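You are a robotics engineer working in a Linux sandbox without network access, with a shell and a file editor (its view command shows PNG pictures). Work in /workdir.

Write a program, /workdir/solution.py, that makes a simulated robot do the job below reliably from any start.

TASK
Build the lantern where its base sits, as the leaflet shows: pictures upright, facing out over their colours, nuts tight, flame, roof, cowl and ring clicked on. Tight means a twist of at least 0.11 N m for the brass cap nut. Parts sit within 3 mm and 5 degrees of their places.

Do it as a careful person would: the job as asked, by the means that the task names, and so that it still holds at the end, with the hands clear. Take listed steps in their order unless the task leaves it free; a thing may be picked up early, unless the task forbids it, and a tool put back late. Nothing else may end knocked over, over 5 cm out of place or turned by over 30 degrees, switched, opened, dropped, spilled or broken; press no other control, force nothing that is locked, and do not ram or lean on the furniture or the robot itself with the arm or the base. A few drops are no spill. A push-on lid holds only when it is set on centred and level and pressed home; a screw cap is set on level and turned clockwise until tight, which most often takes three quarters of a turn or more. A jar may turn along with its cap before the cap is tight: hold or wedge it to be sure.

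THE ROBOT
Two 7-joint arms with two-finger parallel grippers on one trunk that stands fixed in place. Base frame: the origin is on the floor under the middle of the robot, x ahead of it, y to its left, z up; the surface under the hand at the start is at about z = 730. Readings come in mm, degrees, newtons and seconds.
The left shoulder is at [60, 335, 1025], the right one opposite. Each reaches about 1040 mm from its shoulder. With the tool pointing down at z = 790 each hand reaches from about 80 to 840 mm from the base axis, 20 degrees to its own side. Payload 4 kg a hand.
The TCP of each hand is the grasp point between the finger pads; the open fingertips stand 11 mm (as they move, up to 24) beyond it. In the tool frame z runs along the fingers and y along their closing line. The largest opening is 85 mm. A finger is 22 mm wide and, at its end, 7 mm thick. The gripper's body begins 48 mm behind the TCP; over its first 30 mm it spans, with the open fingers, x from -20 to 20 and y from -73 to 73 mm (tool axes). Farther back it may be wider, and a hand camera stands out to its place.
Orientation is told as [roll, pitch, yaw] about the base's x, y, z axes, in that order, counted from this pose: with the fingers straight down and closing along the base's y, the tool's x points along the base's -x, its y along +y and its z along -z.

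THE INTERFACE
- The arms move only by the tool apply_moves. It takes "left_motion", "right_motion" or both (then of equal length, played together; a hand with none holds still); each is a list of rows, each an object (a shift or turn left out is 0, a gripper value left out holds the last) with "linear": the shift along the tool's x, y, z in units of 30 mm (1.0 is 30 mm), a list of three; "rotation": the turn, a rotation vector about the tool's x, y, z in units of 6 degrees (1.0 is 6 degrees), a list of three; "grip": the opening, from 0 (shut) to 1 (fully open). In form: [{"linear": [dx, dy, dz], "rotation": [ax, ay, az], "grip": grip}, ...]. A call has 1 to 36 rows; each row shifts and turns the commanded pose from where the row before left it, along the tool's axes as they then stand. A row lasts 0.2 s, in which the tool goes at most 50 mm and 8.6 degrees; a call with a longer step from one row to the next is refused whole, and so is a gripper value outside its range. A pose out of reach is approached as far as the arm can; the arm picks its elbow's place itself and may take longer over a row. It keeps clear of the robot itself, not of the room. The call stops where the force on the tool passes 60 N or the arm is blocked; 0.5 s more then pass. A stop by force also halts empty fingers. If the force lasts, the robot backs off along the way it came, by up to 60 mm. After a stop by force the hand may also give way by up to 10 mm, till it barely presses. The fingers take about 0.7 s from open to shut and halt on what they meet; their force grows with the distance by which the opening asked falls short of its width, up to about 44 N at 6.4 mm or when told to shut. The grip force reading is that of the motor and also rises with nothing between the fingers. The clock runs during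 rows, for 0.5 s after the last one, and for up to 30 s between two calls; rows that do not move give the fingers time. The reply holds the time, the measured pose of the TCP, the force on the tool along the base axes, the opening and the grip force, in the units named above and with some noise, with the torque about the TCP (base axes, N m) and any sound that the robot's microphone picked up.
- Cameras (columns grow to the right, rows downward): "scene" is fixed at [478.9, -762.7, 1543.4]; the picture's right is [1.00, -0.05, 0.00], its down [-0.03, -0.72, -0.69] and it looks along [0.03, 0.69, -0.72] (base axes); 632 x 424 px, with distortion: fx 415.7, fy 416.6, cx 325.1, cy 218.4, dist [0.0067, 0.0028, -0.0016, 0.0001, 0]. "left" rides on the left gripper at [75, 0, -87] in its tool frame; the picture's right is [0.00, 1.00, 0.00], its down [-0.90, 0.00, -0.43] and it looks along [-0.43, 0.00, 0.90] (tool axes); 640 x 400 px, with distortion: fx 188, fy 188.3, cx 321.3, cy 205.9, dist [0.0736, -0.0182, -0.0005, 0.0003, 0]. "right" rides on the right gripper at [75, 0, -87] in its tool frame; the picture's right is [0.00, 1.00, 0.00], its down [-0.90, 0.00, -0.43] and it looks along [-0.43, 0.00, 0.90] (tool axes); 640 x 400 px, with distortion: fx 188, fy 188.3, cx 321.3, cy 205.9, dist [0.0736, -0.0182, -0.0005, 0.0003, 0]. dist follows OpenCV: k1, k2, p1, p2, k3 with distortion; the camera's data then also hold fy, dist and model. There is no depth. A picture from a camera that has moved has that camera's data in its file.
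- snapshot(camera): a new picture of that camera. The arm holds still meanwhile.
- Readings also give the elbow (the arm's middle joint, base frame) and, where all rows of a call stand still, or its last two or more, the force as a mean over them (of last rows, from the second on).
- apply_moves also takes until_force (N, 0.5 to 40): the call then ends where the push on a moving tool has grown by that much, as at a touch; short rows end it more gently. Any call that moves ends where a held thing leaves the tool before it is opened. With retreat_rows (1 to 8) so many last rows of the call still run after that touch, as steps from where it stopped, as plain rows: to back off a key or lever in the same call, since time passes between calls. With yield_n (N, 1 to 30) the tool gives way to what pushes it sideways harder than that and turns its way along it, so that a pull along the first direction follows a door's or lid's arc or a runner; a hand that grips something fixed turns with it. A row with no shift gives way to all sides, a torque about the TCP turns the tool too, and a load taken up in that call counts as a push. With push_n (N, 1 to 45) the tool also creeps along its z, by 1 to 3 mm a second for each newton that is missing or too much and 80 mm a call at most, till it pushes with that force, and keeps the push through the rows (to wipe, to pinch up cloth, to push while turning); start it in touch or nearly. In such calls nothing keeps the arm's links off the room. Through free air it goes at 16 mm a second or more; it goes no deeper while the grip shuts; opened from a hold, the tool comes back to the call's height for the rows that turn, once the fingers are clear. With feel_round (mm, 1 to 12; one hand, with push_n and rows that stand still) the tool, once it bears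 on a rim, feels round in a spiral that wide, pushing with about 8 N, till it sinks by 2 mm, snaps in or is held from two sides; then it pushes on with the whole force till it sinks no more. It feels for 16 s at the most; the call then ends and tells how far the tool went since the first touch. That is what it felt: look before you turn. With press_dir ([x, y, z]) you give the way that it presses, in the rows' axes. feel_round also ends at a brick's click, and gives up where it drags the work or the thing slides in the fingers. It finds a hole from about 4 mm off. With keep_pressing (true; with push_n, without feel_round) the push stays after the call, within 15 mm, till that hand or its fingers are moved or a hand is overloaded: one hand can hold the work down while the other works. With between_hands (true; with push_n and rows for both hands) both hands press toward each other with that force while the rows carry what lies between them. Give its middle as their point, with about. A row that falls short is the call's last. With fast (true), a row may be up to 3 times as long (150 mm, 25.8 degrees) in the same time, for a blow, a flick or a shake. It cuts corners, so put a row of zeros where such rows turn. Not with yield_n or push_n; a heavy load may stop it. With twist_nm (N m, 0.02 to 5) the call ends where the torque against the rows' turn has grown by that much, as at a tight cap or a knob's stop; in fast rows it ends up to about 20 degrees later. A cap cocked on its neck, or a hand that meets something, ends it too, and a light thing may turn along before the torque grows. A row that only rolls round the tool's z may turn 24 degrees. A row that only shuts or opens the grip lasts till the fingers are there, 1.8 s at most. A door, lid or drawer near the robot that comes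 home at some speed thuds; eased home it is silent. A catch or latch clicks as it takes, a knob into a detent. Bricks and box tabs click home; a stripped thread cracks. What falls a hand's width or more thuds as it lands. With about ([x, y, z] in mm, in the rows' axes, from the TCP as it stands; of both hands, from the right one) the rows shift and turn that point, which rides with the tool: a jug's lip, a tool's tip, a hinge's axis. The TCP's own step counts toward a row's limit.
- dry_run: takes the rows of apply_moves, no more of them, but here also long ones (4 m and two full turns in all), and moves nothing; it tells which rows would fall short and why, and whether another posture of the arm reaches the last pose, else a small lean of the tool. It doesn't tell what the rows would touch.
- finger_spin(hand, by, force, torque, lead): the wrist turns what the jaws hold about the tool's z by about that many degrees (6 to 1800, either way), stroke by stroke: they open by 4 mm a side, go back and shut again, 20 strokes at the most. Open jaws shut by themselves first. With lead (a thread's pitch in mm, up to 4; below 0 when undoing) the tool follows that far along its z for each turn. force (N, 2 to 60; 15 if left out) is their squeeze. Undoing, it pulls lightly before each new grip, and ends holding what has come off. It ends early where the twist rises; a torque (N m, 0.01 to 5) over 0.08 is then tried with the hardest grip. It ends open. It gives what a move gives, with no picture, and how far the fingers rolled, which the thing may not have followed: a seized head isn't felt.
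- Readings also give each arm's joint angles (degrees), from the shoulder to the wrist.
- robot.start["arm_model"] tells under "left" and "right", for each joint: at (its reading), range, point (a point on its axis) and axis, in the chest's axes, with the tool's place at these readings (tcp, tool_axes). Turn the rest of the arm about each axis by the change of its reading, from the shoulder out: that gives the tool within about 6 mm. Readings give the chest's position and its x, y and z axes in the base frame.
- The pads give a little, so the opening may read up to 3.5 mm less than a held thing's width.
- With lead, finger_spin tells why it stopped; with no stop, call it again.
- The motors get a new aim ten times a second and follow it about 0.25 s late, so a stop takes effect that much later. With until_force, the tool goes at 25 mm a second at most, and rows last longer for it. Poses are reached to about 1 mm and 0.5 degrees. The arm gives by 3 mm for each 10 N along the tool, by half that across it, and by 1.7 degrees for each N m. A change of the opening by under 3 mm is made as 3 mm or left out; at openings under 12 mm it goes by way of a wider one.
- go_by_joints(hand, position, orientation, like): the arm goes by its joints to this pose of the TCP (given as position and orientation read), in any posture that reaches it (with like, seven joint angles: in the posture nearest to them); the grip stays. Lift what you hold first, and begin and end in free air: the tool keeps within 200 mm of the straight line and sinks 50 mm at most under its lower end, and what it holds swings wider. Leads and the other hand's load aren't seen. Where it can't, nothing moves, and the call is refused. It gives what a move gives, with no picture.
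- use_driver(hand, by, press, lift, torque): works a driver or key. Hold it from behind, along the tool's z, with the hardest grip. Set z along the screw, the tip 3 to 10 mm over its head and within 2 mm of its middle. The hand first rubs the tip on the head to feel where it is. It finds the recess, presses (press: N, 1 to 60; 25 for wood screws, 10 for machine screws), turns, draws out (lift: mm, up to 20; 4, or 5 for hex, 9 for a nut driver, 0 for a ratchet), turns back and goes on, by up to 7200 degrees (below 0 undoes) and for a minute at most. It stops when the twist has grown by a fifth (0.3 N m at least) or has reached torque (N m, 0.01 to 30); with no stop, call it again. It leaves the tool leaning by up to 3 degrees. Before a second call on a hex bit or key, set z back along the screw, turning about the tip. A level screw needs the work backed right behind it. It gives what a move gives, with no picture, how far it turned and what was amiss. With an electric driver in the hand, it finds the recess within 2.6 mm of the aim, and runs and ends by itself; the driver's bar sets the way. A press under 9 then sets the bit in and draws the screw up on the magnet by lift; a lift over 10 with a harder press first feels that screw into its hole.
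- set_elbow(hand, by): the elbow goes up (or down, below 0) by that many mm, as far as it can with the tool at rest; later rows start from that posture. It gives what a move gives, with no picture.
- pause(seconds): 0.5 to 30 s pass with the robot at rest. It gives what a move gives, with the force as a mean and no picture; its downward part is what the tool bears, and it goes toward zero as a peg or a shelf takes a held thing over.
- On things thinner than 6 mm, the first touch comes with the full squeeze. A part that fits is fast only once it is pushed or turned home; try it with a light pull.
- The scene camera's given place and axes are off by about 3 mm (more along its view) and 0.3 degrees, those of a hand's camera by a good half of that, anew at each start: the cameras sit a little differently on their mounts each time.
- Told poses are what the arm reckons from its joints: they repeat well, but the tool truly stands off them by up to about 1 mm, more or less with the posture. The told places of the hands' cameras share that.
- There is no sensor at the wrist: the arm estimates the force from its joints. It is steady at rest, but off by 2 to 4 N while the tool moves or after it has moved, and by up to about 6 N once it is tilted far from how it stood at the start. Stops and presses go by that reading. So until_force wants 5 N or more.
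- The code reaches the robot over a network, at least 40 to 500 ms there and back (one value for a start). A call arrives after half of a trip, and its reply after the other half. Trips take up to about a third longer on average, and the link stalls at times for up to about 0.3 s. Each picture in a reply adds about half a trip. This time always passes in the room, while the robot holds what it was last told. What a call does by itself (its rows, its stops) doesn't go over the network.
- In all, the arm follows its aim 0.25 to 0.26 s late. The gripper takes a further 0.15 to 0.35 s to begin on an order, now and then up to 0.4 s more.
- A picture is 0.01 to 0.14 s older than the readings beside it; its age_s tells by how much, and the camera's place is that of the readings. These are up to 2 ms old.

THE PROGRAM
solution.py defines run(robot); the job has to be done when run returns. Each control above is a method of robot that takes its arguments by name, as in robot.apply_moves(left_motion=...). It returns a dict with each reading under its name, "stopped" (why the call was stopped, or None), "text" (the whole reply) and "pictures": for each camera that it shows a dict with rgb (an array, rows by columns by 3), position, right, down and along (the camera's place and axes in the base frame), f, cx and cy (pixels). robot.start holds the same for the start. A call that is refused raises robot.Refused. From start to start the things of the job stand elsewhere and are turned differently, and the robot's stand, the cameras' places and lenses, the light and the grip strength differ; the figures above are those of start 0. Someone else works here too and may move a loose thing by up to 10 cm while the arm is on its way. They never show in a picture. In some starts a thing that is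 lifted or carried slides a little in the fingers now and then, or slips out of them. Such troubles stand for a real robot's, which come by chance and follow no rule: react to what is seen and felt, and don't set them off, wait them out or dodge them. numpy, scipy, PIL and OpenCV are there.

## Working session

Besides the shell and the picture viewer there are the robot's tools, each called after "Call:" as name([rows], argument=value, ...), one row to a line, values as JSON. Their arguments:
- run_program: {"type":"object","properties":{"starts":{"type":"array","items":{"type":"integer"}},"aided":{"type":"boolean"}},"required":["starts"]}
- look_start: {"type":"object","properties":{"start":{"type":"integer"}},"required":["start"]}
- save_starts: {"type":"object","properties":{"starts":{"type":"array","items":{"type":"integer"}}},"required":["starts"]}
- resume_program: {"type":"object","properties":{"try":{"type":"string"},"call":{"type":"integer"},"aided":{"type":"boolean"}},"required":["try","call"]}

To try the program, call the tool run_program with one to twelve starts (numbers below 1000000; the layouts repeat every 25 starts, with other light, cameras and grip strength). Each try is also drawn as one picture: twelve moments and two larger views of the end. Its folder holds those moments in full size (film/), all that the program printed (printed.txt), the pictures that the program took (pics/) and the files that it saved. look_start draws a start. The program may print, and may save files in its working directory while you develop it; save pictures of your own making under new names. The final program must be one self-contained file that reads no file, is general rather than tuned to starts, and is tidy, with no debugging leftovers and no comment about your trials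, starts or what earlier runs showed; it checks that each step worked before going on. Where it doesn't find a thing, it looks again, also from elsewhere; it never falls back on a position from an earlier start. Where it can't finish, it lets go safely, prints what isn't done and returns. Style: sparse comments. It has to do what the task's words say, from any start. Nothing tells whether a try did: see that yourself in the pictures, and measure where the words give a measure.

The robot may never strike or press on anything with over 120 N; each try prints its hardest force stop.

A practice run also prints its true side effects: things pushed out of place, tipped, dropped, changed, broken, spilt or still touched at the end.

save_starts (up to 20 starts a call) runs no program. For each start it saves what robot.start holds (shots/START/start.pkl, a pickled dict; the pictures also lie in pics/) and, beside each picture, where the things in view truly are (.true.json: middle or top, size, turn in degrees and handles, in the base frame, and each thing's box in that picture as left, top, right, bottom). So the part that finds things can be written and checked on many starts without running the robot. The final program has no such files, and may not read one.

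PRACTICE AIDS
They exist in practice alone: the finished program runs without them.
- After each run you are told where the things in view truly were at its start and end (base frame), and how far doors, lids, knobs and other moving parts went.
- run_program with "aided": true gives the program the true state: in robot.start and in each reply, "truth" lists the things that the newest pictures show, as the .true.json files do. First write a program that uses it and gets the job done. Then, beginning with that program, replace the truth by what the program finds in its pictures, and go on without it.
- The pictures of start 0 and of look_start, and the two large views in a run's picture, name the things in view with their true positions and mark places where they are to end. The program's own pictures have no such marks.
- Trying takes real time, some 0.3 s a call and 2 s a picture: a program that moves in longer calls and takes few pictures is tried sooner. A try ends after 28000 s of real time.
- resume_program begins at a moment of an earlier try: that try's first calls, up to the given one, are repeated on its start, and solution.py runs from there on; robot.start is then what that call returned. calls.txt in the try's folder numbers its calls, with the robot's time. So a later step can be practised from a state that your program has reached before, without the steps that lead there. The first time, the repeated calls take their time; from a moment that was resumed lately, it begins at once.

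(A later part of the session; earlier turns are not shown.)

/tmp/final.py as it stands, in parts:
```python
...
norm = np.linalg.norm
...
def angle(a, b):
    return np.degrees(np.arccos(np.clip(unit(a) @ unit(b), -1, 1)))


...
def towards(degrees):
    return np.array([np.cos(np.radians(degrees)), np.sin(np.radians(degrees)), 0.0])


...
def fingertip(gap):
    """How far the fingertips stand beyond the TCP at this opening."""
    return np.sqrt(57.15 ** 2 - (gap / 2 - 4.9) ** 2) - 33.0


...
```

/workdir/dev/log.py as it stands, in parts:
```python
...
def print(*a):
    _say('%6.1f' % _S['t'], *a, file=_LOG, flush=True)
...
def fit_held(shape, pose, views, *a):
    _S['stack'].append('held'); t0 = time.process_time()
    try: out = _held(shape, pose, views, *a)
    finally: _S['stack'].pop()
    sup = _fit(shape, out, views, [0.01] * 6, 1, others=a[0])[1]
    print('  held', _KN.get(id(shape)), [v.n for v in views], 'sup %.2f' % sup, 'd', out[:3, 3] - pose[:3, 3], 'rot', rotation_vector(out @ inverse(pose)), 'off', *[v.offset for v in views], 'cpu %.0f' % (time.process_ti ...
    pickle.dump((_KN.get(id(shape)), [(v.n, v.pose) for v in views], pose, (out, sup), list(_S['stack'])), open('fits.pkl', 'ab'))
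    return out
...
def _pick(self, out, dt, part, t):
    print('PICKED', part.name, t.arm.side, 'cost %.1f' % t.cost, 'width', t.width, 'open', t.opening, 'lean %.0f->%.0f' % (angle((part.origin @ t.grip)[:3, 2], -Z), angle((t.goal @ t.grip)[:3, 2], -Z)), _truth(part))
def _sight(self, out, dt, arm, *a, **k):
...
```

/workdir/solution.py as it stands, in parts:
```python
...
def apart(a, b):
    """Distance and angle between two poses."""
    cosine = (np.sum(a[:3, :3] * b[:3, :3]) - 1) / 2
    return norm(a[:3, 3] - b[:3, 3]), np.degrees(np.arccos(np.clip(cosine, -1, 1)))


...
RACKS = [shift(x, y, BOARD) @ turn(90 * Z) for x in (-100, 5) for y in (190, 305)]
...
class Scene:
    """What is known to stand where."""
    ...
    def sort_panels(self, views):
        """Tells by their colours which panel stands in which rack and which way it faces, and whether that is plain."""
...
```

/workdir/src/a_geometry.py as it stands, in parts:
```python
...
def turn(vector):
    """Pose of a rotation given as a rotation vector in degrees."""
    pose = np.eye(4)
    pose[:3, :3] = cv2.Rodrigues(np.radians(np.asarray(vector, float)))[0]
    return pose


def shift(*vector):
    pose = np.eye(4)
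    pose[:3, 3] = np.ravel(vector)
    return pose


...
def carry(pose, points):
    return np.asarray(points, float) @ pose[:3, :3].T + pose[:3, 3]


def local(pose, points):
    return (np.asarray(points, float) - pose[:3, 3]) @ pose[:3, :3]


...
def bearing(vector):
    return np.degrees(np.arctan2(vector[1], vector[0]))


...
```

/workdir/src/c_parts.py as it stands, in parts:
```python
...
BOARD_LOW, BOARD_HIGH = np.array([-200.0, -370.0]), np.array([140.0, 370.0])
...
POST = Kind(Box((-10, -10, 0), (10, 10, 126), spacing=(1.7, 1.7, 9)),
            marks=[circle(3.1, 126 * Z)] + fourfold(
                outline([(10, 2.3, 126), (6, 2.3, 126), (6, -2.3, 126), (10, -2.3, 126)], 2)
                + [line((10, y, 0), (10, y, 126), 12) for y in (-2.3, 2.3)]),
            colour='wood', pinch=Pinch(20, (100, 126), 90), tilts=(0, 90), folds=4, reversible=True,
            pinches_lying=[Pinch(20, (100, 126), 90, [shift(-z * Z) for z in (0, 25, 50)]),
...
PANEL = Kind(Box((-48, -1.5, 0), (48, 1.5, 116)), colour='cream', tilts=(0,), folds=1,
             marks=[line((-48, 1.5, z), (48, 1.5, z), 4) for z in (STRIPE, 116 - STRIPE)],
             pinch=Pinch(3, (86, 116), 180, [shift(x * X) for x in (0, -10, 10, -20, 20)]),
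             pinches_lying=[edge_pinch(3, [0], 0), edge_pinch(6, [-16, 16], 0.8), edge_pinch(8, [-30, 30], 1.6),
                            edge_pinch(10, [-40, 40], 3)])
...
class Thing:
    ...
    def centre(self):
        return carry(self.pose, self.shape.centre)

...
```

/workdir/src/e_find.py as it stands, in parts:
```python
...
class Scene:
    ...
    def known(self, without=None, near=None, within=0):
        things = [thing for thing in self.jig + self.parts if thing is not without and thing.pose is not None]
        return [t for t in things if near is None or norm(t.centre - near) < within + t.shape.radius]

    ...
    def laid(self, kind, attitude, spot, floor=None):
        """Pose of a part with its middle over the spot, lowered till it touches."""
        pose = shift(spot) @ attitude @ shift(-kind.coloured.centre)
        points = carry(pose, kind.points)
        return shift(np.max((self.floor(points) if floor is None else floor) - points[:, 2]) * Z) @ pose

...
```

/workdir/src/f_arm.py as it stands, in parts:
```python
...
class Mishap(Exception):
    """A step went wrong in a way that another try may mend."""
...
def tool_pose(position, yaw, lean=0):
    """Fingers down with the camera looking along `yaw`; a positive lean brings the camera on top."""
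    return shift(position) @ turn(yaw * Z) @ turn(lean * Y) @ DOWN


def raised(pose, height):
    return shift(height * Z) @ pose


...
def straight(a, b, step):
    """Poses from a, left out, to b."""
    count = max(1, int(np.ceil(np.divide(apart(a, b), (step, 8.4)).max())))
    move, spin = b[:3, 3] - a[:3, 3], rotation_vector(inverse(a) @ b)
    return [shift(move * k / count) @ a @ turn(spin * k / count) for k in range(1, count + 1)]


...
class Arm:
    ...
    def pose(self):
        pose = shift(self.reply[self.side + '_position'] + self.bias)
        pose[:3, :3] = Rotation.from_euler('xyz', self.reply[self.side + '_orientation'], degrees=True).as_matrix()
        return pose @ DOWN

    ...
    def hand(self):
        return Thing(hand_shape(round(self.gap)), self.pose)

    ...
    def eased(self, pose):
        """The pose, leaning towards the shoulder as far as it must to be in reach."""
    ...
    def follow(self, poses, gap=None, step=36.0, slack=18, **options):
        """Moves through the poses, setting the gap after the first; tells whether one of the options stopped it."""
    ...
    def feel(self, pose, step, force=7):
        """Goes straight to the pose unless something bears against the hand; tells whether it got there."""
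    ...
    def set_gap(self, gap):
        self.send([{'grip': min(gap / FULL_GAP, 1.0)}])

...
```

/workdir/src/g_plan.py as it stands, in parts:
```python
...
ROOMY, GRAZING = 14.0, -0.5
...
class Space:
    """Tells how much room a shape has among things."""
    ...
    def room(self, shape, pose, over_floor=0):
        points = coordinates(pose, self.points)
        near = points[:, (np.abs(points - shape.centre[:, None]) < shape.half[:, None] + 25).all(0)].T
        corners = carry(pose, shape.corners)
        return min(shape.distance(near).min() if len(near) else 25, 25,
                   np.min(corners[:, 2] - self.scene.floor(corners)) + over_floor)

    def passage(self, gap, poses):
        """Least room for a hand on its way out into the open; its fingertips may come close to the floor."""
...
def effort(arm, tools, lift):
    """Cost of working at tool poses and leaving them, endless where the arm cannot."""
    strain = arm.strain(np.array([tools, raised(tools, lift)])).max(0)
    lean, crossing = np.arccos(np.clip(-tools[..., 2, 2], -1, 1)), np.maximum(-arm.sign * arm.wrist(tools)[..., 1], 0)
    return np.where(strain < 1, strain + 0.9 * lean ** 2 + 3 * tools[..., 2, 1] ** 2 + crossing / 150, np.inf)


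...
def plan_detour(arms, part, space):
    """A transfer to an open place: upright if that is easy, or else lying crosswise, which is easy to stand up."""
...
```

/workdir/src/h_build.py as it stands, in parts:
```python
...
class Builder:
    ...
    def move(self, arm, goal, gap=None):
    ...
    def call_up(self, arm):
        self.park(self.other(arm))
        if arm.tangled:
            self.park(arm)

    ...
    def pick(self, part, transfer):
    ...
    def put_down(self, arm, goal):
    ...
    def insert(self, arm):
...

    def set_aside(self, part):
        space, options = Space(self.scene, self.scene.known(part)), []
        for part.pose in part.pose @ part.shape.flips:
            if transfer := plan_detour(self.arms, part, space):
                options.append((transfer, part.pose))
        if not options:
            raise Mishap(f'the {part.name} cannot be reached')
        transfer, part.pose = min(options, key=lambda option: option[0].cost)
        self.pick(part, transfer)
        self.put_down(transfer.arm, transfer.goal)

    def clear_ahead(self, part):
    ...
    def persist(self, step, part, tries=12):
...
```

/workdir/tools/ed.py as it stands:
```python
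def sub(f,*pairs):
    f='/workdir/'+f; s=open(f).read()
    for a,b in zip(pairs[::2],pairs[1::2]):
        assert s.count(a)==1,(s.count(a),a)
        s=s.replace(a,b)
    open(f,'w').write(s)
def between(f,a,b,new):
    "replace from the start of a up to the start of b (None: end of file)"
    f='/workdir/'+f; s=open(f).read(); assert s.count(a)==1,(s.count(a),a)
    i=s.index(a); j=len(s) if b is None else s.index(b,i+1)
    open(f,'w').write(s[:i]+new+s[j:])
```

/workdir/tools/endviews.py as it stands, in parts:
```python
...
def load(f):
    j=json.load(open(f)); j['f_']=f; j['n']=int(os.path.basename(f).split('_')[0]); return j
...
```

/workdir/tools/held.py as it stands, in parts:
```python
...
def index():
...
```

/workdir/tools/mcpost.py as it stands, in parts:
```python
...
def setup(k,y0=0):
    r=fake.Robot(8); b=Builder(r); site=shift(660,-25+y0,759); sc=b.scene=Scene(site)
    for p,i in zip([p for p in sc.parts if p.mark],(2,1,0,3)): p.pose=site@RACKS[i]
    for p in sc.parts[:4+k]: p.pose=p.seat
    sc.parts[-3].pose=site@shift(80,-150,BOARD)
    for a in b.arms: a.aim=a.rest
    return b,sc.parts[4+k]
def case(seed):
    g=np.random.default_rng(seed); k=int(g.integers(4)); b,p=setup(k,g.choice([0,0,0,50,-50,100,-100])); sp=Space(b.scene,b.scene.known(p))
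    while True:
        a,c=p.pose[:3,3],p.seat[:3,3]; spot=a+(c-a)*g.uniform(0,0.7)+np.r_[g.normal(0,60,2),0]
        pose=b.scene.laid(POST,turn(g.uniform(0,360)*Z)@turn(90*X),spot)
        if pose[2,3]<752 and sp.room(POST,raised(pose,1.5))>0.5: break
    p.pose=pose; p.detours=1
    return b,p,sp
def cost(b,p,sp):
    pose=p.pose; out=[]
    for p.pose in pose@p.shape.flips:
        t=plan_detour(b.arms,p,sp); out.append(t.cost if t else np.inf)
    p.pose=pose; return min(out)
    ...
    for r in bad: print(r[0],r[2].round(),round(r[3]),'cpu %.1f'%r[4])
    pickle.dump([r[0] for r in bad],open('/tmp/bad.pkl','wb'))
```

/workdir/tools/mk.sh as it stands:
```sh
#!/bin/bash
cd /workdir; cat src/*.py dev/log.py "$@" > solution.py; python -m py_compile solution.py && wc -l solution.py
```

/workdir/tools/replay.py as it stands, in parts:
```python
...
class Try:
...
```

```bash
cd /workdir && sed -n 96,110p src/a_geometry.py; cat > /tmp/mc2.py <<'E'
NOMAIN=1
exec(open('/workdir/tools/mcpost.py').read())
TIP=np.array([(x,y,fingertip(0)) for x in (-11,11) for y in (-9,9)])
def hands(b,p,sp,u,drag):
    out=[]; c=carry(p.pose,p.shape.corners)
    for arm,yaw,lean in itertools.product(b.arms,range(0,360,15),(-20,0,20,40,55)):
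        T=tool_pose(0*Z,bearing(u)+yaw,lean); tips=carry(T,TIP); mid=tips.mean(0)
        if drag: at=np.r_[p.centre[:2],p.top]
        else: at=np.r_[(p.centre+u*(((c-p.centre)@u).min()-((tips-mid)@u).max()-3))[:2],c[:,2].min()+6]
        T=shift(at-np.r_[mid[:2],tips[:,2].min()])@T
        e=float(effort(arm,T,25))
        if e<np.inf: out.append((e,arm,T))
    for e,arm,T in sorted(out,key=lambda o:o[0]):
        if sp.passage(0,[arm.eased(raised(T,h)) for h in range(0,170,16)])>1: yield e,arm,T
def solve(b,p,sp,drag):
    head=bearing(p.pose[:3,2]); pose=p.pose; cands=[]
    for a in range(0,360,30 if drag else 90):
        u=carry(turn((head+a)*Z),X); free=0
        for d in range(10,181,10):
            q=shift(d*u)@pose
            if sp.room(POST,raised(q,1.5))<0: break
            free=d
        if free<20: continue
        reach=0
        for e,arm,T in itertools.islice(hands(b,p,sp,u,drag),12):
            r=0
            for d in range(10,free+1,10):
                q=shift(d*u)@T
                if effort(arm,q,25)==np.inf or sp.passage(0,[q])<1: break
                r=d
            reach=max(reach,r)
            if reach==free: break
        cands+=[(d,a,u) for d in range(reach,19,-40)]
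    n=0
    for d,a,u in sorted(cands,key=lambda c:-c[0]):
        p.pose=b.scene.laid(POST,shift(-pose[:3,3])@pose,carry(shift(d*u)@pose,POST.centre)); c=cost(b,p,sp); n+=1; p.pose=pose
        if c<np.inf: return d,a,round(float(c),1),n,len(cands)
    return None,len(cands)
def job(seed):
    b,p,sp=case(seed); t0=time.process_time()
    if local(b.scene.site,p.centre)[0]>200: return
    print(seed,local(b.scene.site,p.centre).round(),round(bearing(p.pose[:3,2])%180),'k',b.scene.parts.index(p)-4,'push',solve(b,p,sp,0),'drag',solve(b,p,sp,1),'cpu %.0f'%(time.process_time()-t0),flush=True)
mp.Pool(2).map(job,pickle.load(open('/tmp/bad.pkl','rb')),1)
E
OMP_NUM_THREADS=1 timeout 570 python /tmp/mc2.py
```

```text
def towards(degrees):
    return np.array([np.cos(np.radians(degrees)), np.sin(np.radians(degrees)), 0.0])


def multiples(low, high, step):
    return step * np.arange(np.ceil(low / step), np.floor(high / step) + 1)


def spaced(a, b, step):
    """Middles of equal pieces, about `step` long, of the stretch from a to b."""
    a, b = np.asarray(a, float), np.asarray(b, float)
    count = max(1, int(round(norm(b - a) / step)))
    return a + np.multiply.outer((np.arange(count) + 0.5) / count, b - a)


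1 [ 54. 202. -10.] 108 k 1 push (None, 1) drag (110, 180, 3.1, 1, 9) cpu 6
4 [ 55. 244. -10.] 65 k 2 push (None, 0) drag (30, 210, 11.2, 2, 5) cpu 9
6 [ 85. 250. -10.] 157 k 1 push (None, 0) drag (None, 1) cpu 3
11 [ 68. 216. -10.] 123 k 0 push (None, 0) drag (None, 0) cpu 0
9 [-36. 251. -10.] 92 k 1 push (100, 180, 1.9, 1, 3) drag (180, 180, 1.9, 1, 17) cpu 5
13 [ 65. 172. -10.] 118 k 3 push (None, 1) drag (40, 0, 11.4, 1, 5) cpu 7
15 [-42. 269. -10.] 110 k 3 push (None, 0) drag (180, 0, 2.5, 1, 9) cpu 2
22 [ 49. 217. -10.] 109 k 3 push (None, 0) drag (100, 0, 10.0, 1, 11) cpu 3
19 [ 71. 192. -10.] 107 k 2 push (60, 0, 9.8, 1, 4) drag (50, 0, 9.8, 2, 8) cpu 10
35 [ 42. 230. -10.] 80 k 0 push (None, 0) drag (180, 0, 3.0, 1, 11) cpu 3
27 [125. 116. -10.] 92 k 0 push (None, 1) drag (40, 330, 4.0, 5, 10) cpu 11
43 [ 60. 210. -10.] 121 k 2 push (None, 0) drag (None, 3) cpu 9
37 [132.  -8. -10.] 92 k 0 push (30, 90, 5.4, 3, 4) drag (60, 30, 10.5, 2, 15) cpu 12
44 [ 24. 116. -10.] 155 k 2 push (30, 180, 11.5, 1, 1) drag (None, 0) cpu 5
46 [118. 138. -10.] 89 k 2 push (None, 2) drag (90, 180, 4.1, 1, 9) cpu 7
57 [ 24. 108. -10.] 15 k 0 push (None, 1) drag (50, 150, 3.4, 1, 5) cpu 6
61 [146. 151. -10.] 86 k 1 push (30, 270, 11.6, 5, 5) drag (150, 0, 3.4, 1, 15) cpu 11
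70 [ 91. 312. -10.] 151 k 2 push (None, 0) drag (20, 330, 17.9, 2, 2) cpu 5
68 [116. 121. -10.] 81 k 1 push (None, 5) drag (70, 30, 3.7, 4, 12) cpu 20
71 [-41. 223. -10.] 84 k 3 push (None, 1) drag (180, 0, 1.9, 1, 15) cpu 9
73 [ 44. 293. -10.] 102 k 3 push (60, 180, 1.9, 1, 3) drag (180, 0, 9.4, 1, 17) cpu 5
78 [125. 172. -10.] 63 k 2 push (30, 180, 16.9, 2, 2) drag (100, 30, 7.4, 1, 6) cpu 8
```

```bash
cd /workdir && cat >> src/g_plan.py <<'E'


def detour_from(arms, part, pose, space):
    """Cost, transfer and pose of the easiest detour of a part that lies like this, whichever end counts as its foot."""
    options, kept = [(np.inf, None, pose)], part.pose
    for part.pose in pose @ part.shape.flips:
        if transfer := plan_detour(arms, part, space):
            options.append((transfer.cost, transfer, part.pose))
    part.pose = kept
    return min(options, key=lambda option: option[0])


def plan_drag(arms, part, space):
    """Arm, tool pose and way by which shut fingertips draw a flat part to where it offers a grip; or None."""
    def off_board(point):
        place = local(space.scene.site, point)[:2]
        return norm(place - np.clip(place, BOARD_LOW + 20, BOARD_HIGH - 20))

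    def slides(way):
        stays = off_board(part.centre + way) < off_board(part.centre) + 5
        return stays and space.room(part.shape, shift(way + 2 * Z) @ part.pose) > GRAZING

    def follows(arm, tool, way):
        stations = [tool, *straight(tool, shift(way) @ tool, 15)][::-1]
        climbs = ((arm.eased(raised(pose, height)) for height in range(0, 170, 16)) for pose in stations)
        return effort(arm, np.array(stations), 25).max() < np.inf and all(space.passage(0, up) > 2 for up in climbs)

    top, ways, best = part.centre + part.shape.half.min() * Z, [], (np.inf, None)
    tools = [tool_pose(top, yaw, lean) @ shift(11 * np.sign(lean), 0, -fingertip(0))
             for yaw in range(0, 360, 15) for lean in (-20, 0, 20, 40, 55)]
    hands = [hand for hand in itertools.product(arms, tools) if follows(*hand, 0 * Z)]
    hands.sort(key=lambda hand: effort(*hand, 25) - space.passage(0, hand[1:]) / 20)
    for heading in bearing(part.pose[:3, 2]) + np.arange(0, 360, 30):
        ways += list(itertools.takewhile(slides, np.outer(range(10, 181, 10), towards(heading))))[:0:-4]
    for way in sorted(ways, key=norm, reverse=True):
        if best[0] > 5 and (hand := next((hand for hand in hands if follows(*hand, way)), None)):
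            cost = detour_from(arms, part, shift(way) @ part.pose, space)[0]
            best = min(best, (cost, (*hand, way)), key=lambda option: option[0])
    return best[1]
E
python - <<'E'
import sys; sys.path.insert(0,'/workdir/tools')
from ed import sub
sub('src/h_build.py','''    def set_aside(self, part):
        space, options = Space(self.scene, self.scene.known(part)), []
        for part.pose in part.pose @ part.shape.flips:
            if transfer := plan_detour(self.arms, part, space):
                options.append((transfer, part.pose))
        if not options:
            raise Mishap(f'the {part.name} cannot be reached')
        transfer, part.pose = min(options, key=lambda option: option[0].cost)
        self.pick(part, transfer)
        self.put_down(transfer.arm, transfer.goal)
''','''    def drag(self, part, arm, tool, way):
        self.call_up(arm)
        arm.set_gap(0)
        self.move(arm, arm.eased(raised(tool, 30)))
        if arm.feel(raised(tool, 4), 5):
            arm.feel(raised(tool, -6), 1.3)
            part.pose = shift(way) @ part.pose
            arm.follow([shift(way) @ arm.aim], step=5, push_n=10, press_dir=list(-arm.pose[2, :3]))
        arm.aim = arm.pose
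        arm.follow([arm.eased(raised(arm.pose, 30))], step=10)

    def set_aside(self, part):
        space = Space(self.scene, self.scene.known(part))
        _, transfer, part.pose = detour_from(self.arms, part, part.pose, space)
        flat = part.shape in (POST, PANEL) and part.top < part.centre[2] + 25
        if transfer:
            self.pick(part, transfer)
            self.put_down(transfer.arm, transfer.goal)
        elif flat and (drag := plan_drag(self.arms, part, space)):
            self.drag(part, *drag)
        else:
            raise Mishap(f'the {part.name} cannot be reached')
''')
E
cat > /tmp/mc3.py <<'E'
NOMAIN=1
exec(open('/workdir/tools/mcpost.py').read())
def job(seed):
    if seed<0:
        b,p=setup(2); sp=Space(b.scene,b.scene.known(p)); p.pose=b.scene.laid(POST,turn(90*X),np.array([706,240,749.])); p.detours=1
    else: b,p,sp=case(seed)
    t0=time.process_time()
    if local(b.scene.site,p.centre)[0]>200: return
    d=plan_drag(b.arms,p,sp); dt=time.process_time()-t0
    s=d and (d[0].side,'lean %.0f'%angle(d[1][:3,2],-Z),'cam %.0f'%bearing(d[1][:3,0]),'room %.0f'%sp.passage(0,[d[1]]),d[2].round(),'cost %.1f'%detour_from(b.arms,p,shift(d[2])@p.pose,sp)[0])
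    print(seed,local(b.scene.site,p.centre).round(),round(bearing(p.pose[:3,2])%180),'k',b.scene.parts.index(p)-4,s,'cpu %.0f'%dt,flush=True)
mp.Pool(2).map(job,[-1]+pickle.load(open('/tmp/bad.pkl','rb')),1)
E
OMP_NUM_THREADS=1 timeout 570 python /tmp/mc3.py; sed -n 120,200p dev/log.py; ls exp; sed -n 366,396p runs/030_start915/calls.txt | tr '\n' ';'
```

```text
1 [ 54. 202. -10.] 108 k 1 ('left', 'lean 0', 'cam -0', 'room 12', array([ 31., -95.,   0.]), 'cost 4.1') cpu 2
-1 [ 46. 265. -10.] 90 k 2 ('left', 'lean 0', 'cam -0', 'room 12', array([ 0., 80.,  0.]), 'cost 2.1') cpu 14
6 [ 85. 250. -10.] 157 k 1 None cpu 0
9 [-36. 251. -10.] 92 k 1 ('left', 'lean 0', 'cam -0', 'room 12', array([ -4., 100.,   0.]), 'cost 1.9') cpu 7
11 [ 68. 216. -10.] 123 k 0 None cpu 0
4 [ 55. 244. -10.] 65 k 2 ('left', 'lean 20', 'cam 180', 'room 3', array([   9., -100.,    0.]), 'cost 15.2') cpu 23
13 [ 65. 172. -10.] 118 k 3 None cpu 9
15 [-42. 269. -10.] 110 k 3 ('left', 'lean 0', 'cam -0', 'room 12', array([-31.,  85.,   0.]), 'cost 1.9') cpu 3
22 [ 49. 217. -10.] 109 k 3 ('left', 'lean 0', 'cam -15', 'room 12', array([20., 98.,  0.]), 'cost 3.0') cpu 4
27 [125. 116. -10.] 92 k 0 ('left', 'lean 20', 'cam -15', 'room 20', array([-14., -26.,   0.]), 'cost 4.2') cpu 4
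35 [ 42. 230. -10.] 80 k 0 ('left', 'lean 0', 'cam -0', 'room 7', array([ 21., 118.,   0.]), 'cost 2.8') cpu 3
37 [132.  -8. -10.] 92 k 0 ('right', 'lean 20', 'cam 15', 'room 5', array([-16.,  25.,   0.]), 'cost 4.4') cpu 5
19 [ 71. 192. -10.] 107 k 2 ('left', 'lean 20', 'cam -105', 'room 6', array([ 18., -57.,   0.]), 'cost 9.8') cpu 28
43 [ 60. 210. -10.] 121 k 2 None cpu 9
44 [ 24. 116. -10.] 155 k 2 ('left', 'lean 0', 'cam -90', 'room 3', array([-30.,  -3.,   0.]), 'cost 10.3') cpu 6
46 [118. 138. -10.] 89 k 2 ('left', 'lean 40', 'cam -60', 'room 6', array([ -1., -60.,   0.]), 'cost 4.1') cpu 7
57 [ 24. 108. -10.] 15 k 0 ('left', 'lean 0', 'cam 75', 'room 6', array([-48.,  13.,   0.]), 'cost 3.4') cpu 2
61 [146. 151. -10.] 86 k 1 ('left', 'lean 20', 'cam -45', 'room 18', array([ -10., -140.,    0.]), 'cost 3.6') cpu 2
70 [ 91. 312. -10.] 151 k 2 None cpu 0
71 [-41. 223. -10.] 84 k 3 ('left', 'lean 0', 'cam -15', 'room 12', array([ 14., 129.,   0.]), 'cost 1.9') cpu 3
68 [116. 121. -10.] 81 k 1 None cpu 12
73 [ 44. 293. -10.] 102 k 3 ('left', 'lean 0', 'cam -0', 'room 12', array([19., 57.,  0.]), 'cost 2.0') cpu 10
78 [125. 172. -10.] 63 k 2 ('left', 'lean 20', 'cam -15', 'room 16', array([  5., -80.,   0.]), 'cost 11.8') cpu 9
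        if _S['fails'] > GO_ON: raise _Stop()
        try: self.recover()
        except Mishap as m:
            print('recover failed', m)
            for a in self.arms:
                a.part = None; a.aim = a.pose; a.set_gap(a.gap + 12); a.follow([a.eased(raised(a.aim, max(0, 1000 - a.aim[2, 3])))])
GO_ON = 1
Builder.persist = _go_on
_init = Builder.__init__
def _new(self, robot):
    _S['b'] = self; _init(self, robot)
Builder.__init__ = _new
_run = run
def run(robot):
    try: _run(robot)
    except _Stop: _say('GUARD')
    except Exception as e:
        print(traceback.format_exc()); _say('CRASH', repr(e)[:100])
drop.py
e1.py
e2.py
e3.py
e4.py
e5.py
e6.py
e7.py
e8.py
lib0.py
lib1.py
x14.py
x17.py
x19.py
x22.py
x28.py
x29.py
366 661.1 s apply_moves;367 662.8 s apply_moves;368 663.8 s apply_moves;369 664.9 s apply_moves;370 665.9 s apply_moves;371 667.4 s apply_moves;372 669.0 s apply_moves;373 669.2 s dry_run;374 671.9 s apply_moves;375 672.0 s dry_run;376 676.3 s apply_moves;377 676.5 s dry_run;378 681.6 s apply_moves;379 681.7 s snapshot;380 682.0 s dry_run;381 689.9 s apply_moves;382 690.9 s apply_moves;383 691.0 s snapshot;384 691.4 s dry_run;385 693.2 s apply_moves;386 693.4 s snapshot;387 722.5 s dry_run;388 726.7 s apply_moves;389 726.9 s snapshot;390 727.3 s dry_run;391 731.1 s apply_moves;392 731.3 s snapshot;393 731.7 s dry_run;394 736.4 s apply_moves;395 736.5 s snapshot;396 743.9 s dry_run;
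```

```bash
cd /workdir && cat > /tmp/mc4.py <<'E'
NOMAIN=1
exec(open('/workdir/tools/mcpost.py').read())
def job(seed):
    g=np.random.default_rng(seed); k=4+int(g.integers(4)); b,p=setup(k,0); sp=Space(b.scene,b.scene.known(p))
    while True:
        a,c=p.pose[:3,3],p.seat[:3,3]; spot=a+(c-a)*g.uniform(0,1)+np.r_[g.normal(0,80,2),0]
        pose=b.scene.laid(PANEL,turn(g.uniform(0,360)*Z)@turn(g.choice([-90,90])*X),spot)
        l=local(b.scene.site,spot)
        if 739<pose[2,3]<742 and sp.room(PANEL,raised(pose,1.5))>0.5 and -190<l[0]<130: break
    p.pose=pose; p.detours=1; t0=time.process_time()
    c=detour_from(b.arms,p,pose,sp)[0]
    d=c==np.inf and plan_drag(b.arms,p,sp); dt=time.process_time()-t0
    s=d and (d[0].side,'lean %.0f'%angle(d[1][:3,2],-Z),d[2].round(),'cost %.1f'%detour_from(b.arms,p,shift(d[2])@p.pose,sp)[0])
    print(seed,local(b.scene.site,p.centre).round(),round(bearing(p.pose[:3,2])),'k',k,'now',c,s,'cpu %.0f'%dt,flush=True)
mp.Pool(2).map(job,range(6),1)
E
OMP_NUM_THREADS=1 timeout 400 python /tmp/mc4.py
```

```text
0 [-182.   41.  -18.] 116 k 7 now inf None cpu 151
1 [-165. -145.  -18.] 105 k 5 now inf None cpu 221
2 [-150.   61.  -18.] 152 k 7 now inf None cpu 128
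3 [-183.  154.  -18.] -6 k 7 now inf None cpu 152
```

```bash
cd /workdir && pkill -f mc4.py; python - <<'E'
import sys; sys.path.insert(0,'/workdir/tools')
from ed import sub
sub('src/h_build.py','''        flat = part.shape in (POST, PANEL) and part.top < part.centre[2] + 25
''','''        flat = part.shape is POST and abs(part.pose[2, 2]) < 0.25
''')
sub('src/g_plan.py','''draw a flat part to where''','''draw a fallen post to where''')
E
cat > /tmp/st.py <<'E'
exec(open('/workdir/tools/replay.py').read())
T=Try(30,915)
np.set_printoptions(precision=8)
open('/workdir/exp/x31.py','w').write(f'''

# ---- experiment: carry on from the end of 030_start915
def _build(self):
    self.scene = sc = Scene(np.array({T.site.tolist()}))
    for arm, (m, g, b) in zip(self.arms, {[(a.mount.tolist(), np.array(a.grey,float).tolist(), a.bias.tolist()) for a in T.arms.values()]}):
        arm.mount, arm.grey, arm.bias = map(np.array, (m, g, b)); arm.aim = arm.pose
    P = sc.parts
    for p, k in zip(P[8:12], (2, 1, 0, 3)): p.pose, p.certain = sc.site @ RACKS[k] @ turn(180 * Z * {0}), True
    for p in P[:6]: p.pose, p.placed, p.done = p.seat, True, True
    for p, xy in zip(P[13:16] + P[17:19], [(641, -180), (522, 256), (477, -12), (740, -175), (565, -160)]): p.pose = shift(*xy, 739)
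    P[6].origin, P[6].certain = P[6].pose, False
    P[6].pose = sc.laid(POST, turn(90 * X), np.array([706, 240, 749.]))
    for p in P[6:9]: self.persist(self.install, p)
Builder.build = _build
''')
sc=T.scene; print(sc.sort_panels(T.survey))
for p,k in zip(sc.parts[8:12],(2,1,0,3)): print(p.name,apart(p.pose,sc.site@RACKS[k]))
E
OMP_NUM_THREADS=2 python /tmp/st.py && tools/mk.sh exp/x31.py && python -c "compile(open('/workdir/solution.py').read(),'s','exec')" && awk 'length>120' src/*.py
```

```text
True
flower panel (np.float64(0.0), np.float64(0.0))
wave panel (np.float64(0.0), np.float64(0.0))
sun panel (np.float64(0.0), np.float64(0.0))
leaf panel (np.float64(0.0), np.float64(0.0))
2362 solution.py
```

Call:
resume_program(try="030_start915", call=463, aided=true)

```text
start 915: the program ran to its end; ended at 2690 s after 840 calls; force stops 0; side effects: lantern flower on the floor; lantern wave is still touched; picture: runs/031_start915/film.png
truly, at the start (base frame, mm): candle cup middle [479.0, -229.0, 750.0], turned -76.0 degrees; candle body middle [508.0, -461.0, 750.0], turned -114.0 degrees; battery middle [515.0, -344.0, 764.0], turned -55.0 degrees; grooved post middle [760.0, 310.0, 802.0], turned -90.0 degrees; grooved post middle [760.0, 250.0, 802.0], turned -90.0 degrees; grooved post middle [760.0, 190.0, 802.0], turned -90.0 degrees; grooved post middle [760.0, 130.0, 802.0], turned -90.0 degrees; leaf panel middle [665.0, 280.0, 797.0], turned -90.0 degrees; sun panel middle [560.0, 165.0, 797.0], turned -90.0 degrees; wave panel middle [560.0, 280.0, 797.0], turned -90.0 degrees; flower panel middle [665.0, 165.0, 797.0], turned -90.0 degrees; top frame middle [715.0, -310.0, 755.0], turned -90.0 degrees; flame top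 middle [482.0, -153.0, 758.0], turned 36.0 degrees; brass cap nut middle [524.0, 306.0, 749.0], turned -86.0 degrees; brass cap nut middle [641.0, -180.0, 749.0], turned 166.0 degrees; brass cap nut middle [522.0, 256.0, 749.0], turned -158.0 degrees
truly, at the end (base frame, mm): candle cup middle [655.0, -22.0, 762.0], turned -62.0 degrees; candle body middle [656.0, -22.0, 775.0], turned -67.0 degrees; grooved post middle [599.0, 31.0, 822.0], turned -109.0 degrees; grooved post middle [697.0, 231.0, 749.0], turned 10.0 degrees; grooved post middle [708.0, 33.0, 814.0], turned -90.0 degrees; leaf panel middle [562.0, 468.0, 731.0], turned -175.0 degrees; sun panel middle [551.0, 167.0, 797.0], turned -89.0 degrees; wave panel middle [667.0, 166.0, 824.0], turned 90.0 degrees; top frame middle [713.0, -306.0, 755.0], turned -89.0 degrees; flame top middle [656.0, -22.0, 819.0], turned 150.0 degrees; brass cap nut middle [513.0, 307.0, 749.0], turned -86.0 degrees; brass cap nut middle [637.0, -177.0, 749.0], turned 167.0 degrees; brass cap nut middle [511.0, 257.0, 749.0], turned -157.0 degrees; brass cap nut middle [470.0, -12.0, 749.0], turned 67.0 degrees; lantern roof middle [736.0, -170.0, 773.0], turned -179.0 degrees; chimney cowl middle [561.0, -158.0, 753.0], turned -179.0 degrees
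GAVE UP post
GAVE UP flower panel
GUARD
```

```bash
cd /workdir && cp old/solution_030.py solution.py && grep -v "SHORT\|look \|  fit" runs/031_start915/log.txt | cut -c1-230 | head -48
```

```text
 908.2     l inspect 18  [710.5 239.9 858.9] [  -0.1   -0.2 -179.9] F [ 0.3  0.5 -0.6] M [0.08, 0.16, 0.0] g 85.2 0.1 q [  0  59 -22  47  19  76 -17]
 913.8     l inspect 22  [705.1 372.6 801.6] [ 0.5 40.1 90.4] F [-0.7  0.2  2.4] M [0.19, -0.02, 0.18] g 85.2 0.0 q [-34  80 -54  39  14  81 100]
 917.6     l inspect 13  [706.3 260.  890.8] [  0.2 -19.9  89.9] F [1.7 0.  0.4] M [0.07, 0.42, 0.01] g 85.2 0.0 q [  7  62 -28  40  43  90  64]
 917.6   recognise post [1, 2, 3] [706.  240.  749.6]  score 0.67 [707.3 240.8 749.4] tilt 90 cpu 2
 917.6 LOCATED post [707.3 240.8 749.4] cpu 3 TRUE-est [-1.3 -0.8 -0.4] tilt 90/90.0 yaw 165.0
 939.4     l set_aside 1  [706.2 260.  890.5] [  0.3 -19.9  89.9] F [ 1.5 -0.1  0.3] M [0.1, 0.41, -0.01] g 0.0 34.1 q [  7  62 -28  40  43  90  64]
 943.6     l move 17  [706.6 240.2 812.2] [   0.    -0.3 -179.9] F [-2.2  1.4 -0.8] M [0.08, -0.36, -0.16] g 0.0 34.5 q [  0  62 -22  52  20  70 -18]
 945.5     l set_aside 6 {'until_force': 7} [706.6 240.5 785.9] [   0.    -0.3 -179.9] F [-1.   2.5 -0.1] M [-0.28, -0.12, 0.09] g 0.0 33.8 q [  0  63 -21  53  21  67 -18]
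 947.6     l set_aside 8 {'until_force': 7} [707.3 240.3 783.8] [   0.    -0.3 -179.9] F [-2.   2.5  0.2] M [-0.28, -0.27, 0.08] g 0.0 33.7 q [  0  63 -21  53  20  67 -18] stopped in row 8 (left hand): the force on the tool change
 949.4     l set_aside 5 {'until_force': 7} [707.3 240.4 783.7] [   0.1    0.1 -179.9] F [-1.9  2.9  0.2] M [-0.35, -0.21, 0.07] g 0.0 34.3 q [  0  63 -21  54  20  66 -18] stopped in row 5 (left hand): the force on the tool change
 953.4     l set_aside 17 {'push_n': 10} [705.9 320.6 775.6] [   0.1    0.1 -180. ] F [0.8 0.5 1.7] M [-0.06, 0.22, -0.14] g 0.0 33.8 q [ -8  63 -21  56  20  64 -12] heard: thud
 954.8     l set_aside 3  [706.7 320.7 807.2] [   0.1    0.2 -179.9] F [0.5 0.3 1. ] M [0.02, 0.23, -0.15] g 0.0 33.8 q [ -8  60 -21  55  20  67 -11]
 960.1     l inspect 21  [656.8 409.9 765.9] [  0.2  39.8 120.2] F [0.5 0.1 0.7] M [-0.01, -0.02, 0.15] g 85.2 0.1 q [-54  73 -56  81  20  39  75]
 963.3     l inspect 10  [708.5 423.8 765.1] [ 0.1 39.8 90.1] F [-2.8 -0.2 -0.1] M [-0.03, -0.24, 0.4] g 85.2 0.1 q [-34  86 -59  28  22  88 104]
 966.1     l inspect 8  [708.6 390.1 828.3] [ 0.2  0.  90. ] F [-0.2 -0.1  0.5] M [0.17, 0.08, 0.02] g 85.2 0.1 q [-20  65 -44  51  40  76  76]
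 966.1   recognise post [4, 5, 6] [707.8 320.8 749.4]  score 0.43 [707.7 270.6 749.2] tilt 90 cpu 5
 966.1   trace post [4, 5, 6] 60 score 0.35 [708.2 239.2 748.5] tilt 90 yaw -2 normal 87 cpu 9
 985.5     l move 14  [ 448.6  524.5 1001.7] [   0.    -0.1 -180. ] F [-0.9 -0.2  1.1] M [0.31, -0.06, 0.07] g 85.2 0.0 q [-49  23 -32  90  13  71  15]
 992.1     r inspect 28  [624.3 272.8 925. ] [   0.1   39.9 -150. ] F [ 0.5 -0.9 -0.2] M [-0.15, 0.02, 0.04] g 85.2 0.0 q [ 56  55  11  56  10  34 -30]
 996.1     r inspect 14  [487.  321.1 802.3] [  0.  60. 180.] F [-1.9 -2.3  2.4] M [-0.18, 0.17, 0.04] g 85.2 0.1 q [ 92  81  49  49  16  49 -95]
1001.5     r inspect 21  [584.7 106.8 949.7] [  -0.1   40.1 -120.2] F [ 1.4 -0.7 -1.4] M [0.08, 0.13, 0.04] g 85.2 0.0 q [ 10  41 -37  89  17  20  14]
1001.5   trace post [7, 8, 9] 190 score 0.59 [709.6 237.2 751.4] tilt 88 yaw 173 normal 75 cpu 10
1016.8     r move 23  [ 446.6 -525.  1000.2] [  0.1   0.  179.9] F [ 0.3  0.3 -0.4] M [-0.16, 0.12, -0.01] g 85.2 0.1 q [-45  22 -26  91  10  70  17]
1020.9     l inspect 16  [714.9 237.9 863.9] [  0.1  -0.2 179.9] F [-1.1  1.5 -0.5] M [-0.11, -0.22, -0.1] g 85.2 0.1 q [  0  60 -26  45  23  78 -18]
1026.6     l inspect 22  [710.  370.9 806.1] [ 0.2 40.1 90.2] F [-1.5  1.1  2.1] M [0.08, -0.2, 0.32] g 85.2 0.1 q [-34  81 -59  38  19  83  98]
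1031.0     l inspect 16  [720.5 255.  895.4] [ -0.1 -19.9  60.2] F [-0.6  0.2  0.2] M [0.02, -0.07, -0.21] g 85.2 0.0 q [  1  57 -38  55  52  78  83]
1031.0   recognise post [10, 11, 12] [709.6 237.2 751.4]  score 0.68 [707.6 237.7 749.6] tilt 90 cpu 2
1031.0 LOCATED post [707.6 237.7 749.6] cpu 29 TRUE-est [-0.6 -0.7 -0.6] tilt 90/89.7 yaw 23.0
1043.7     l set_aside 1  [720.6 254.9 895.3] [  0.1 -20.2  60.1] F [-0.3 -0.1  0.1] M [0.08, -0.14, -0.14] g 0.0 33.2 q [  1  57 -37  55  52  78  83]
1048.9     l move 22  [707.9 238.5 814.4] [   0.    0. -180.] F [-0.7  0.9  0.3] M [-0.04, -0.08, -0.05] g 0.0 33.2 q [ -1  62 -26  52  24  71 -20]
1050.8     l set_aside 6 {'until_force': 7} [708.4 238.7 789.2] [   0.    0. -180.] F [-0.8  0.3  2.7] M [-0.05, -0.11, -0.08] g 0.0 32.4 q [ -1  64 -25  53  24  68 -20]
1053.0     l set_aside 8 {'until_force': 7} [707.6 238.4 783.5] [   0.     0.1 -180. ] F [-3.2  0.8  8.4] M [-0.02, -0.13, -0.06] g 0.0 32.7 q [ -1  64 -25  53  24  67 -20]
1057.2     l set_aside 18 {'push_n': 10} [707.8 328.7 773.2] [   0.     0.  -179.9] F [-0.4  0.1 -0.3] M [0.08, -0.12, 0.01] g 0.0 33.0 q [ -9  64 -25  56  24  65 -13] heard: thud
1058.5     l set_aside 3  [707.7 328.5 803.3] [   0.     0.1 -180. ] F [-1.3  0.  -0.2] M [0.11, -0.13, -0.09] g 0.0 32.8 q [ -9  62 -25  55  24  68 -12]
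1063.6     l inspect 21  [655.6 416.6 764.5] [  0.2  39.8 120.2] F [-0.7 -0.8  0.5] M [0.0, -0.11, 0.21] g 85.2 0.1 q [-55  75 -58  80  23  41  73]
1067.5     l inspect 14  [707.5 347.6 891.3] [  0.  -20.2  89.9] F [1.  0.5 1. ] M [0.0, 0.29, 0.04] g 85.2 0.1 q [ -3  60 -32  48  47  86  67]
1070.4     l inspect 8  [707.1 419.7 798.7] [ 0.  19.8 90.2] F [-1.   0.7  1. ] M [-0.08, -0.14, 0.1] g 85.2 0.2 q [-31  73 -51  44  29  77  91]
1070.4   recognise post [13, 14, 15] [707.8 327.7 749.6]  score 0.41 [708.1 284.  745.3] tilt 85 cpu 4
1070.4   trace post [13, 14, 15] 60 score 0.32 [708.6 250.1 748.3] tilt 89 yaw 24 normal 87 cpu 8
1088.6     l move 17  [ 447.9  524.9 1000.9] [   0.    0. -180.] F [-0.4 -0.4 -0.6] M [0.28, 0.02, 0.0] g 85.2 0.1 q [-50  23 -33  90  13  70  15]
1095.2     r inspect 28  [625.1 279.3 925. ] [   0.1   40.  -149.9] F [ 0.9 -0.9 -0.8] M [-0.17, -0.05, -0.1] g 85.2 0.0 q [ 47  56 -14  53  41  39 -46]
1098.4     r inspect 10  [583.9 113.3 948.7] [   0.    40.  -120.1] F [ 2.4 -0.3 -1. ] M [0.08, 0.29, 0.12] g 85.2 0.0 q [  6  45 -46  88  37  22  -2]
1103.8     r inspect 21  [487.  327.2 802.7] [  -0.1   60.  -179.9] F [-1.4 -2.2  1.4] M [-0.04, 0.0, 0.3] g 85.2 0.0 q [  84   77   24   46   46   55 -107]
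1103.8   trace post [16, 17, 18] 190 score 0.50 [709.8 233.7 752.5] tilt 88 yaw -6 normal 108 cpu 10
1120.5     r move 29  [ 446.7 -525.7  999.9] [  0.2  -0.2 179.7] F [ 0.3 -0.1 -0.4] M [-0.07, 0.16, -0.13] g 85.2 0.0 q [-33  20  -8  91   3  69  24]
1124.7     l inspect 16  [714.6 233.6 863.8] [  0.   -0.1 180. ] F [ 0.   0.2 -0.3] M [0.07, -0.09, -0.09] g 85.2 0.0 q [  0  60 -25  45  22  78 -18]
1130.3     l inspect 22  [708.4 367.8 805.1] [ 0.2 39.9 90.3] F [-0.5  0.4  0.4] M [0.05, -0.03, 0.13] g 85.2 0.0 q [-34  80 -58  39  18  81  98]
1134.7     l inspect 16  [720.1 251.  894.6] [  0.1 -20.   60. ] F [-0.5 -2.1  0.3] M [0.29, 0.02, -0.12] g 85.2 0.1 q [  2  57 -37  55  52  78  83]
```

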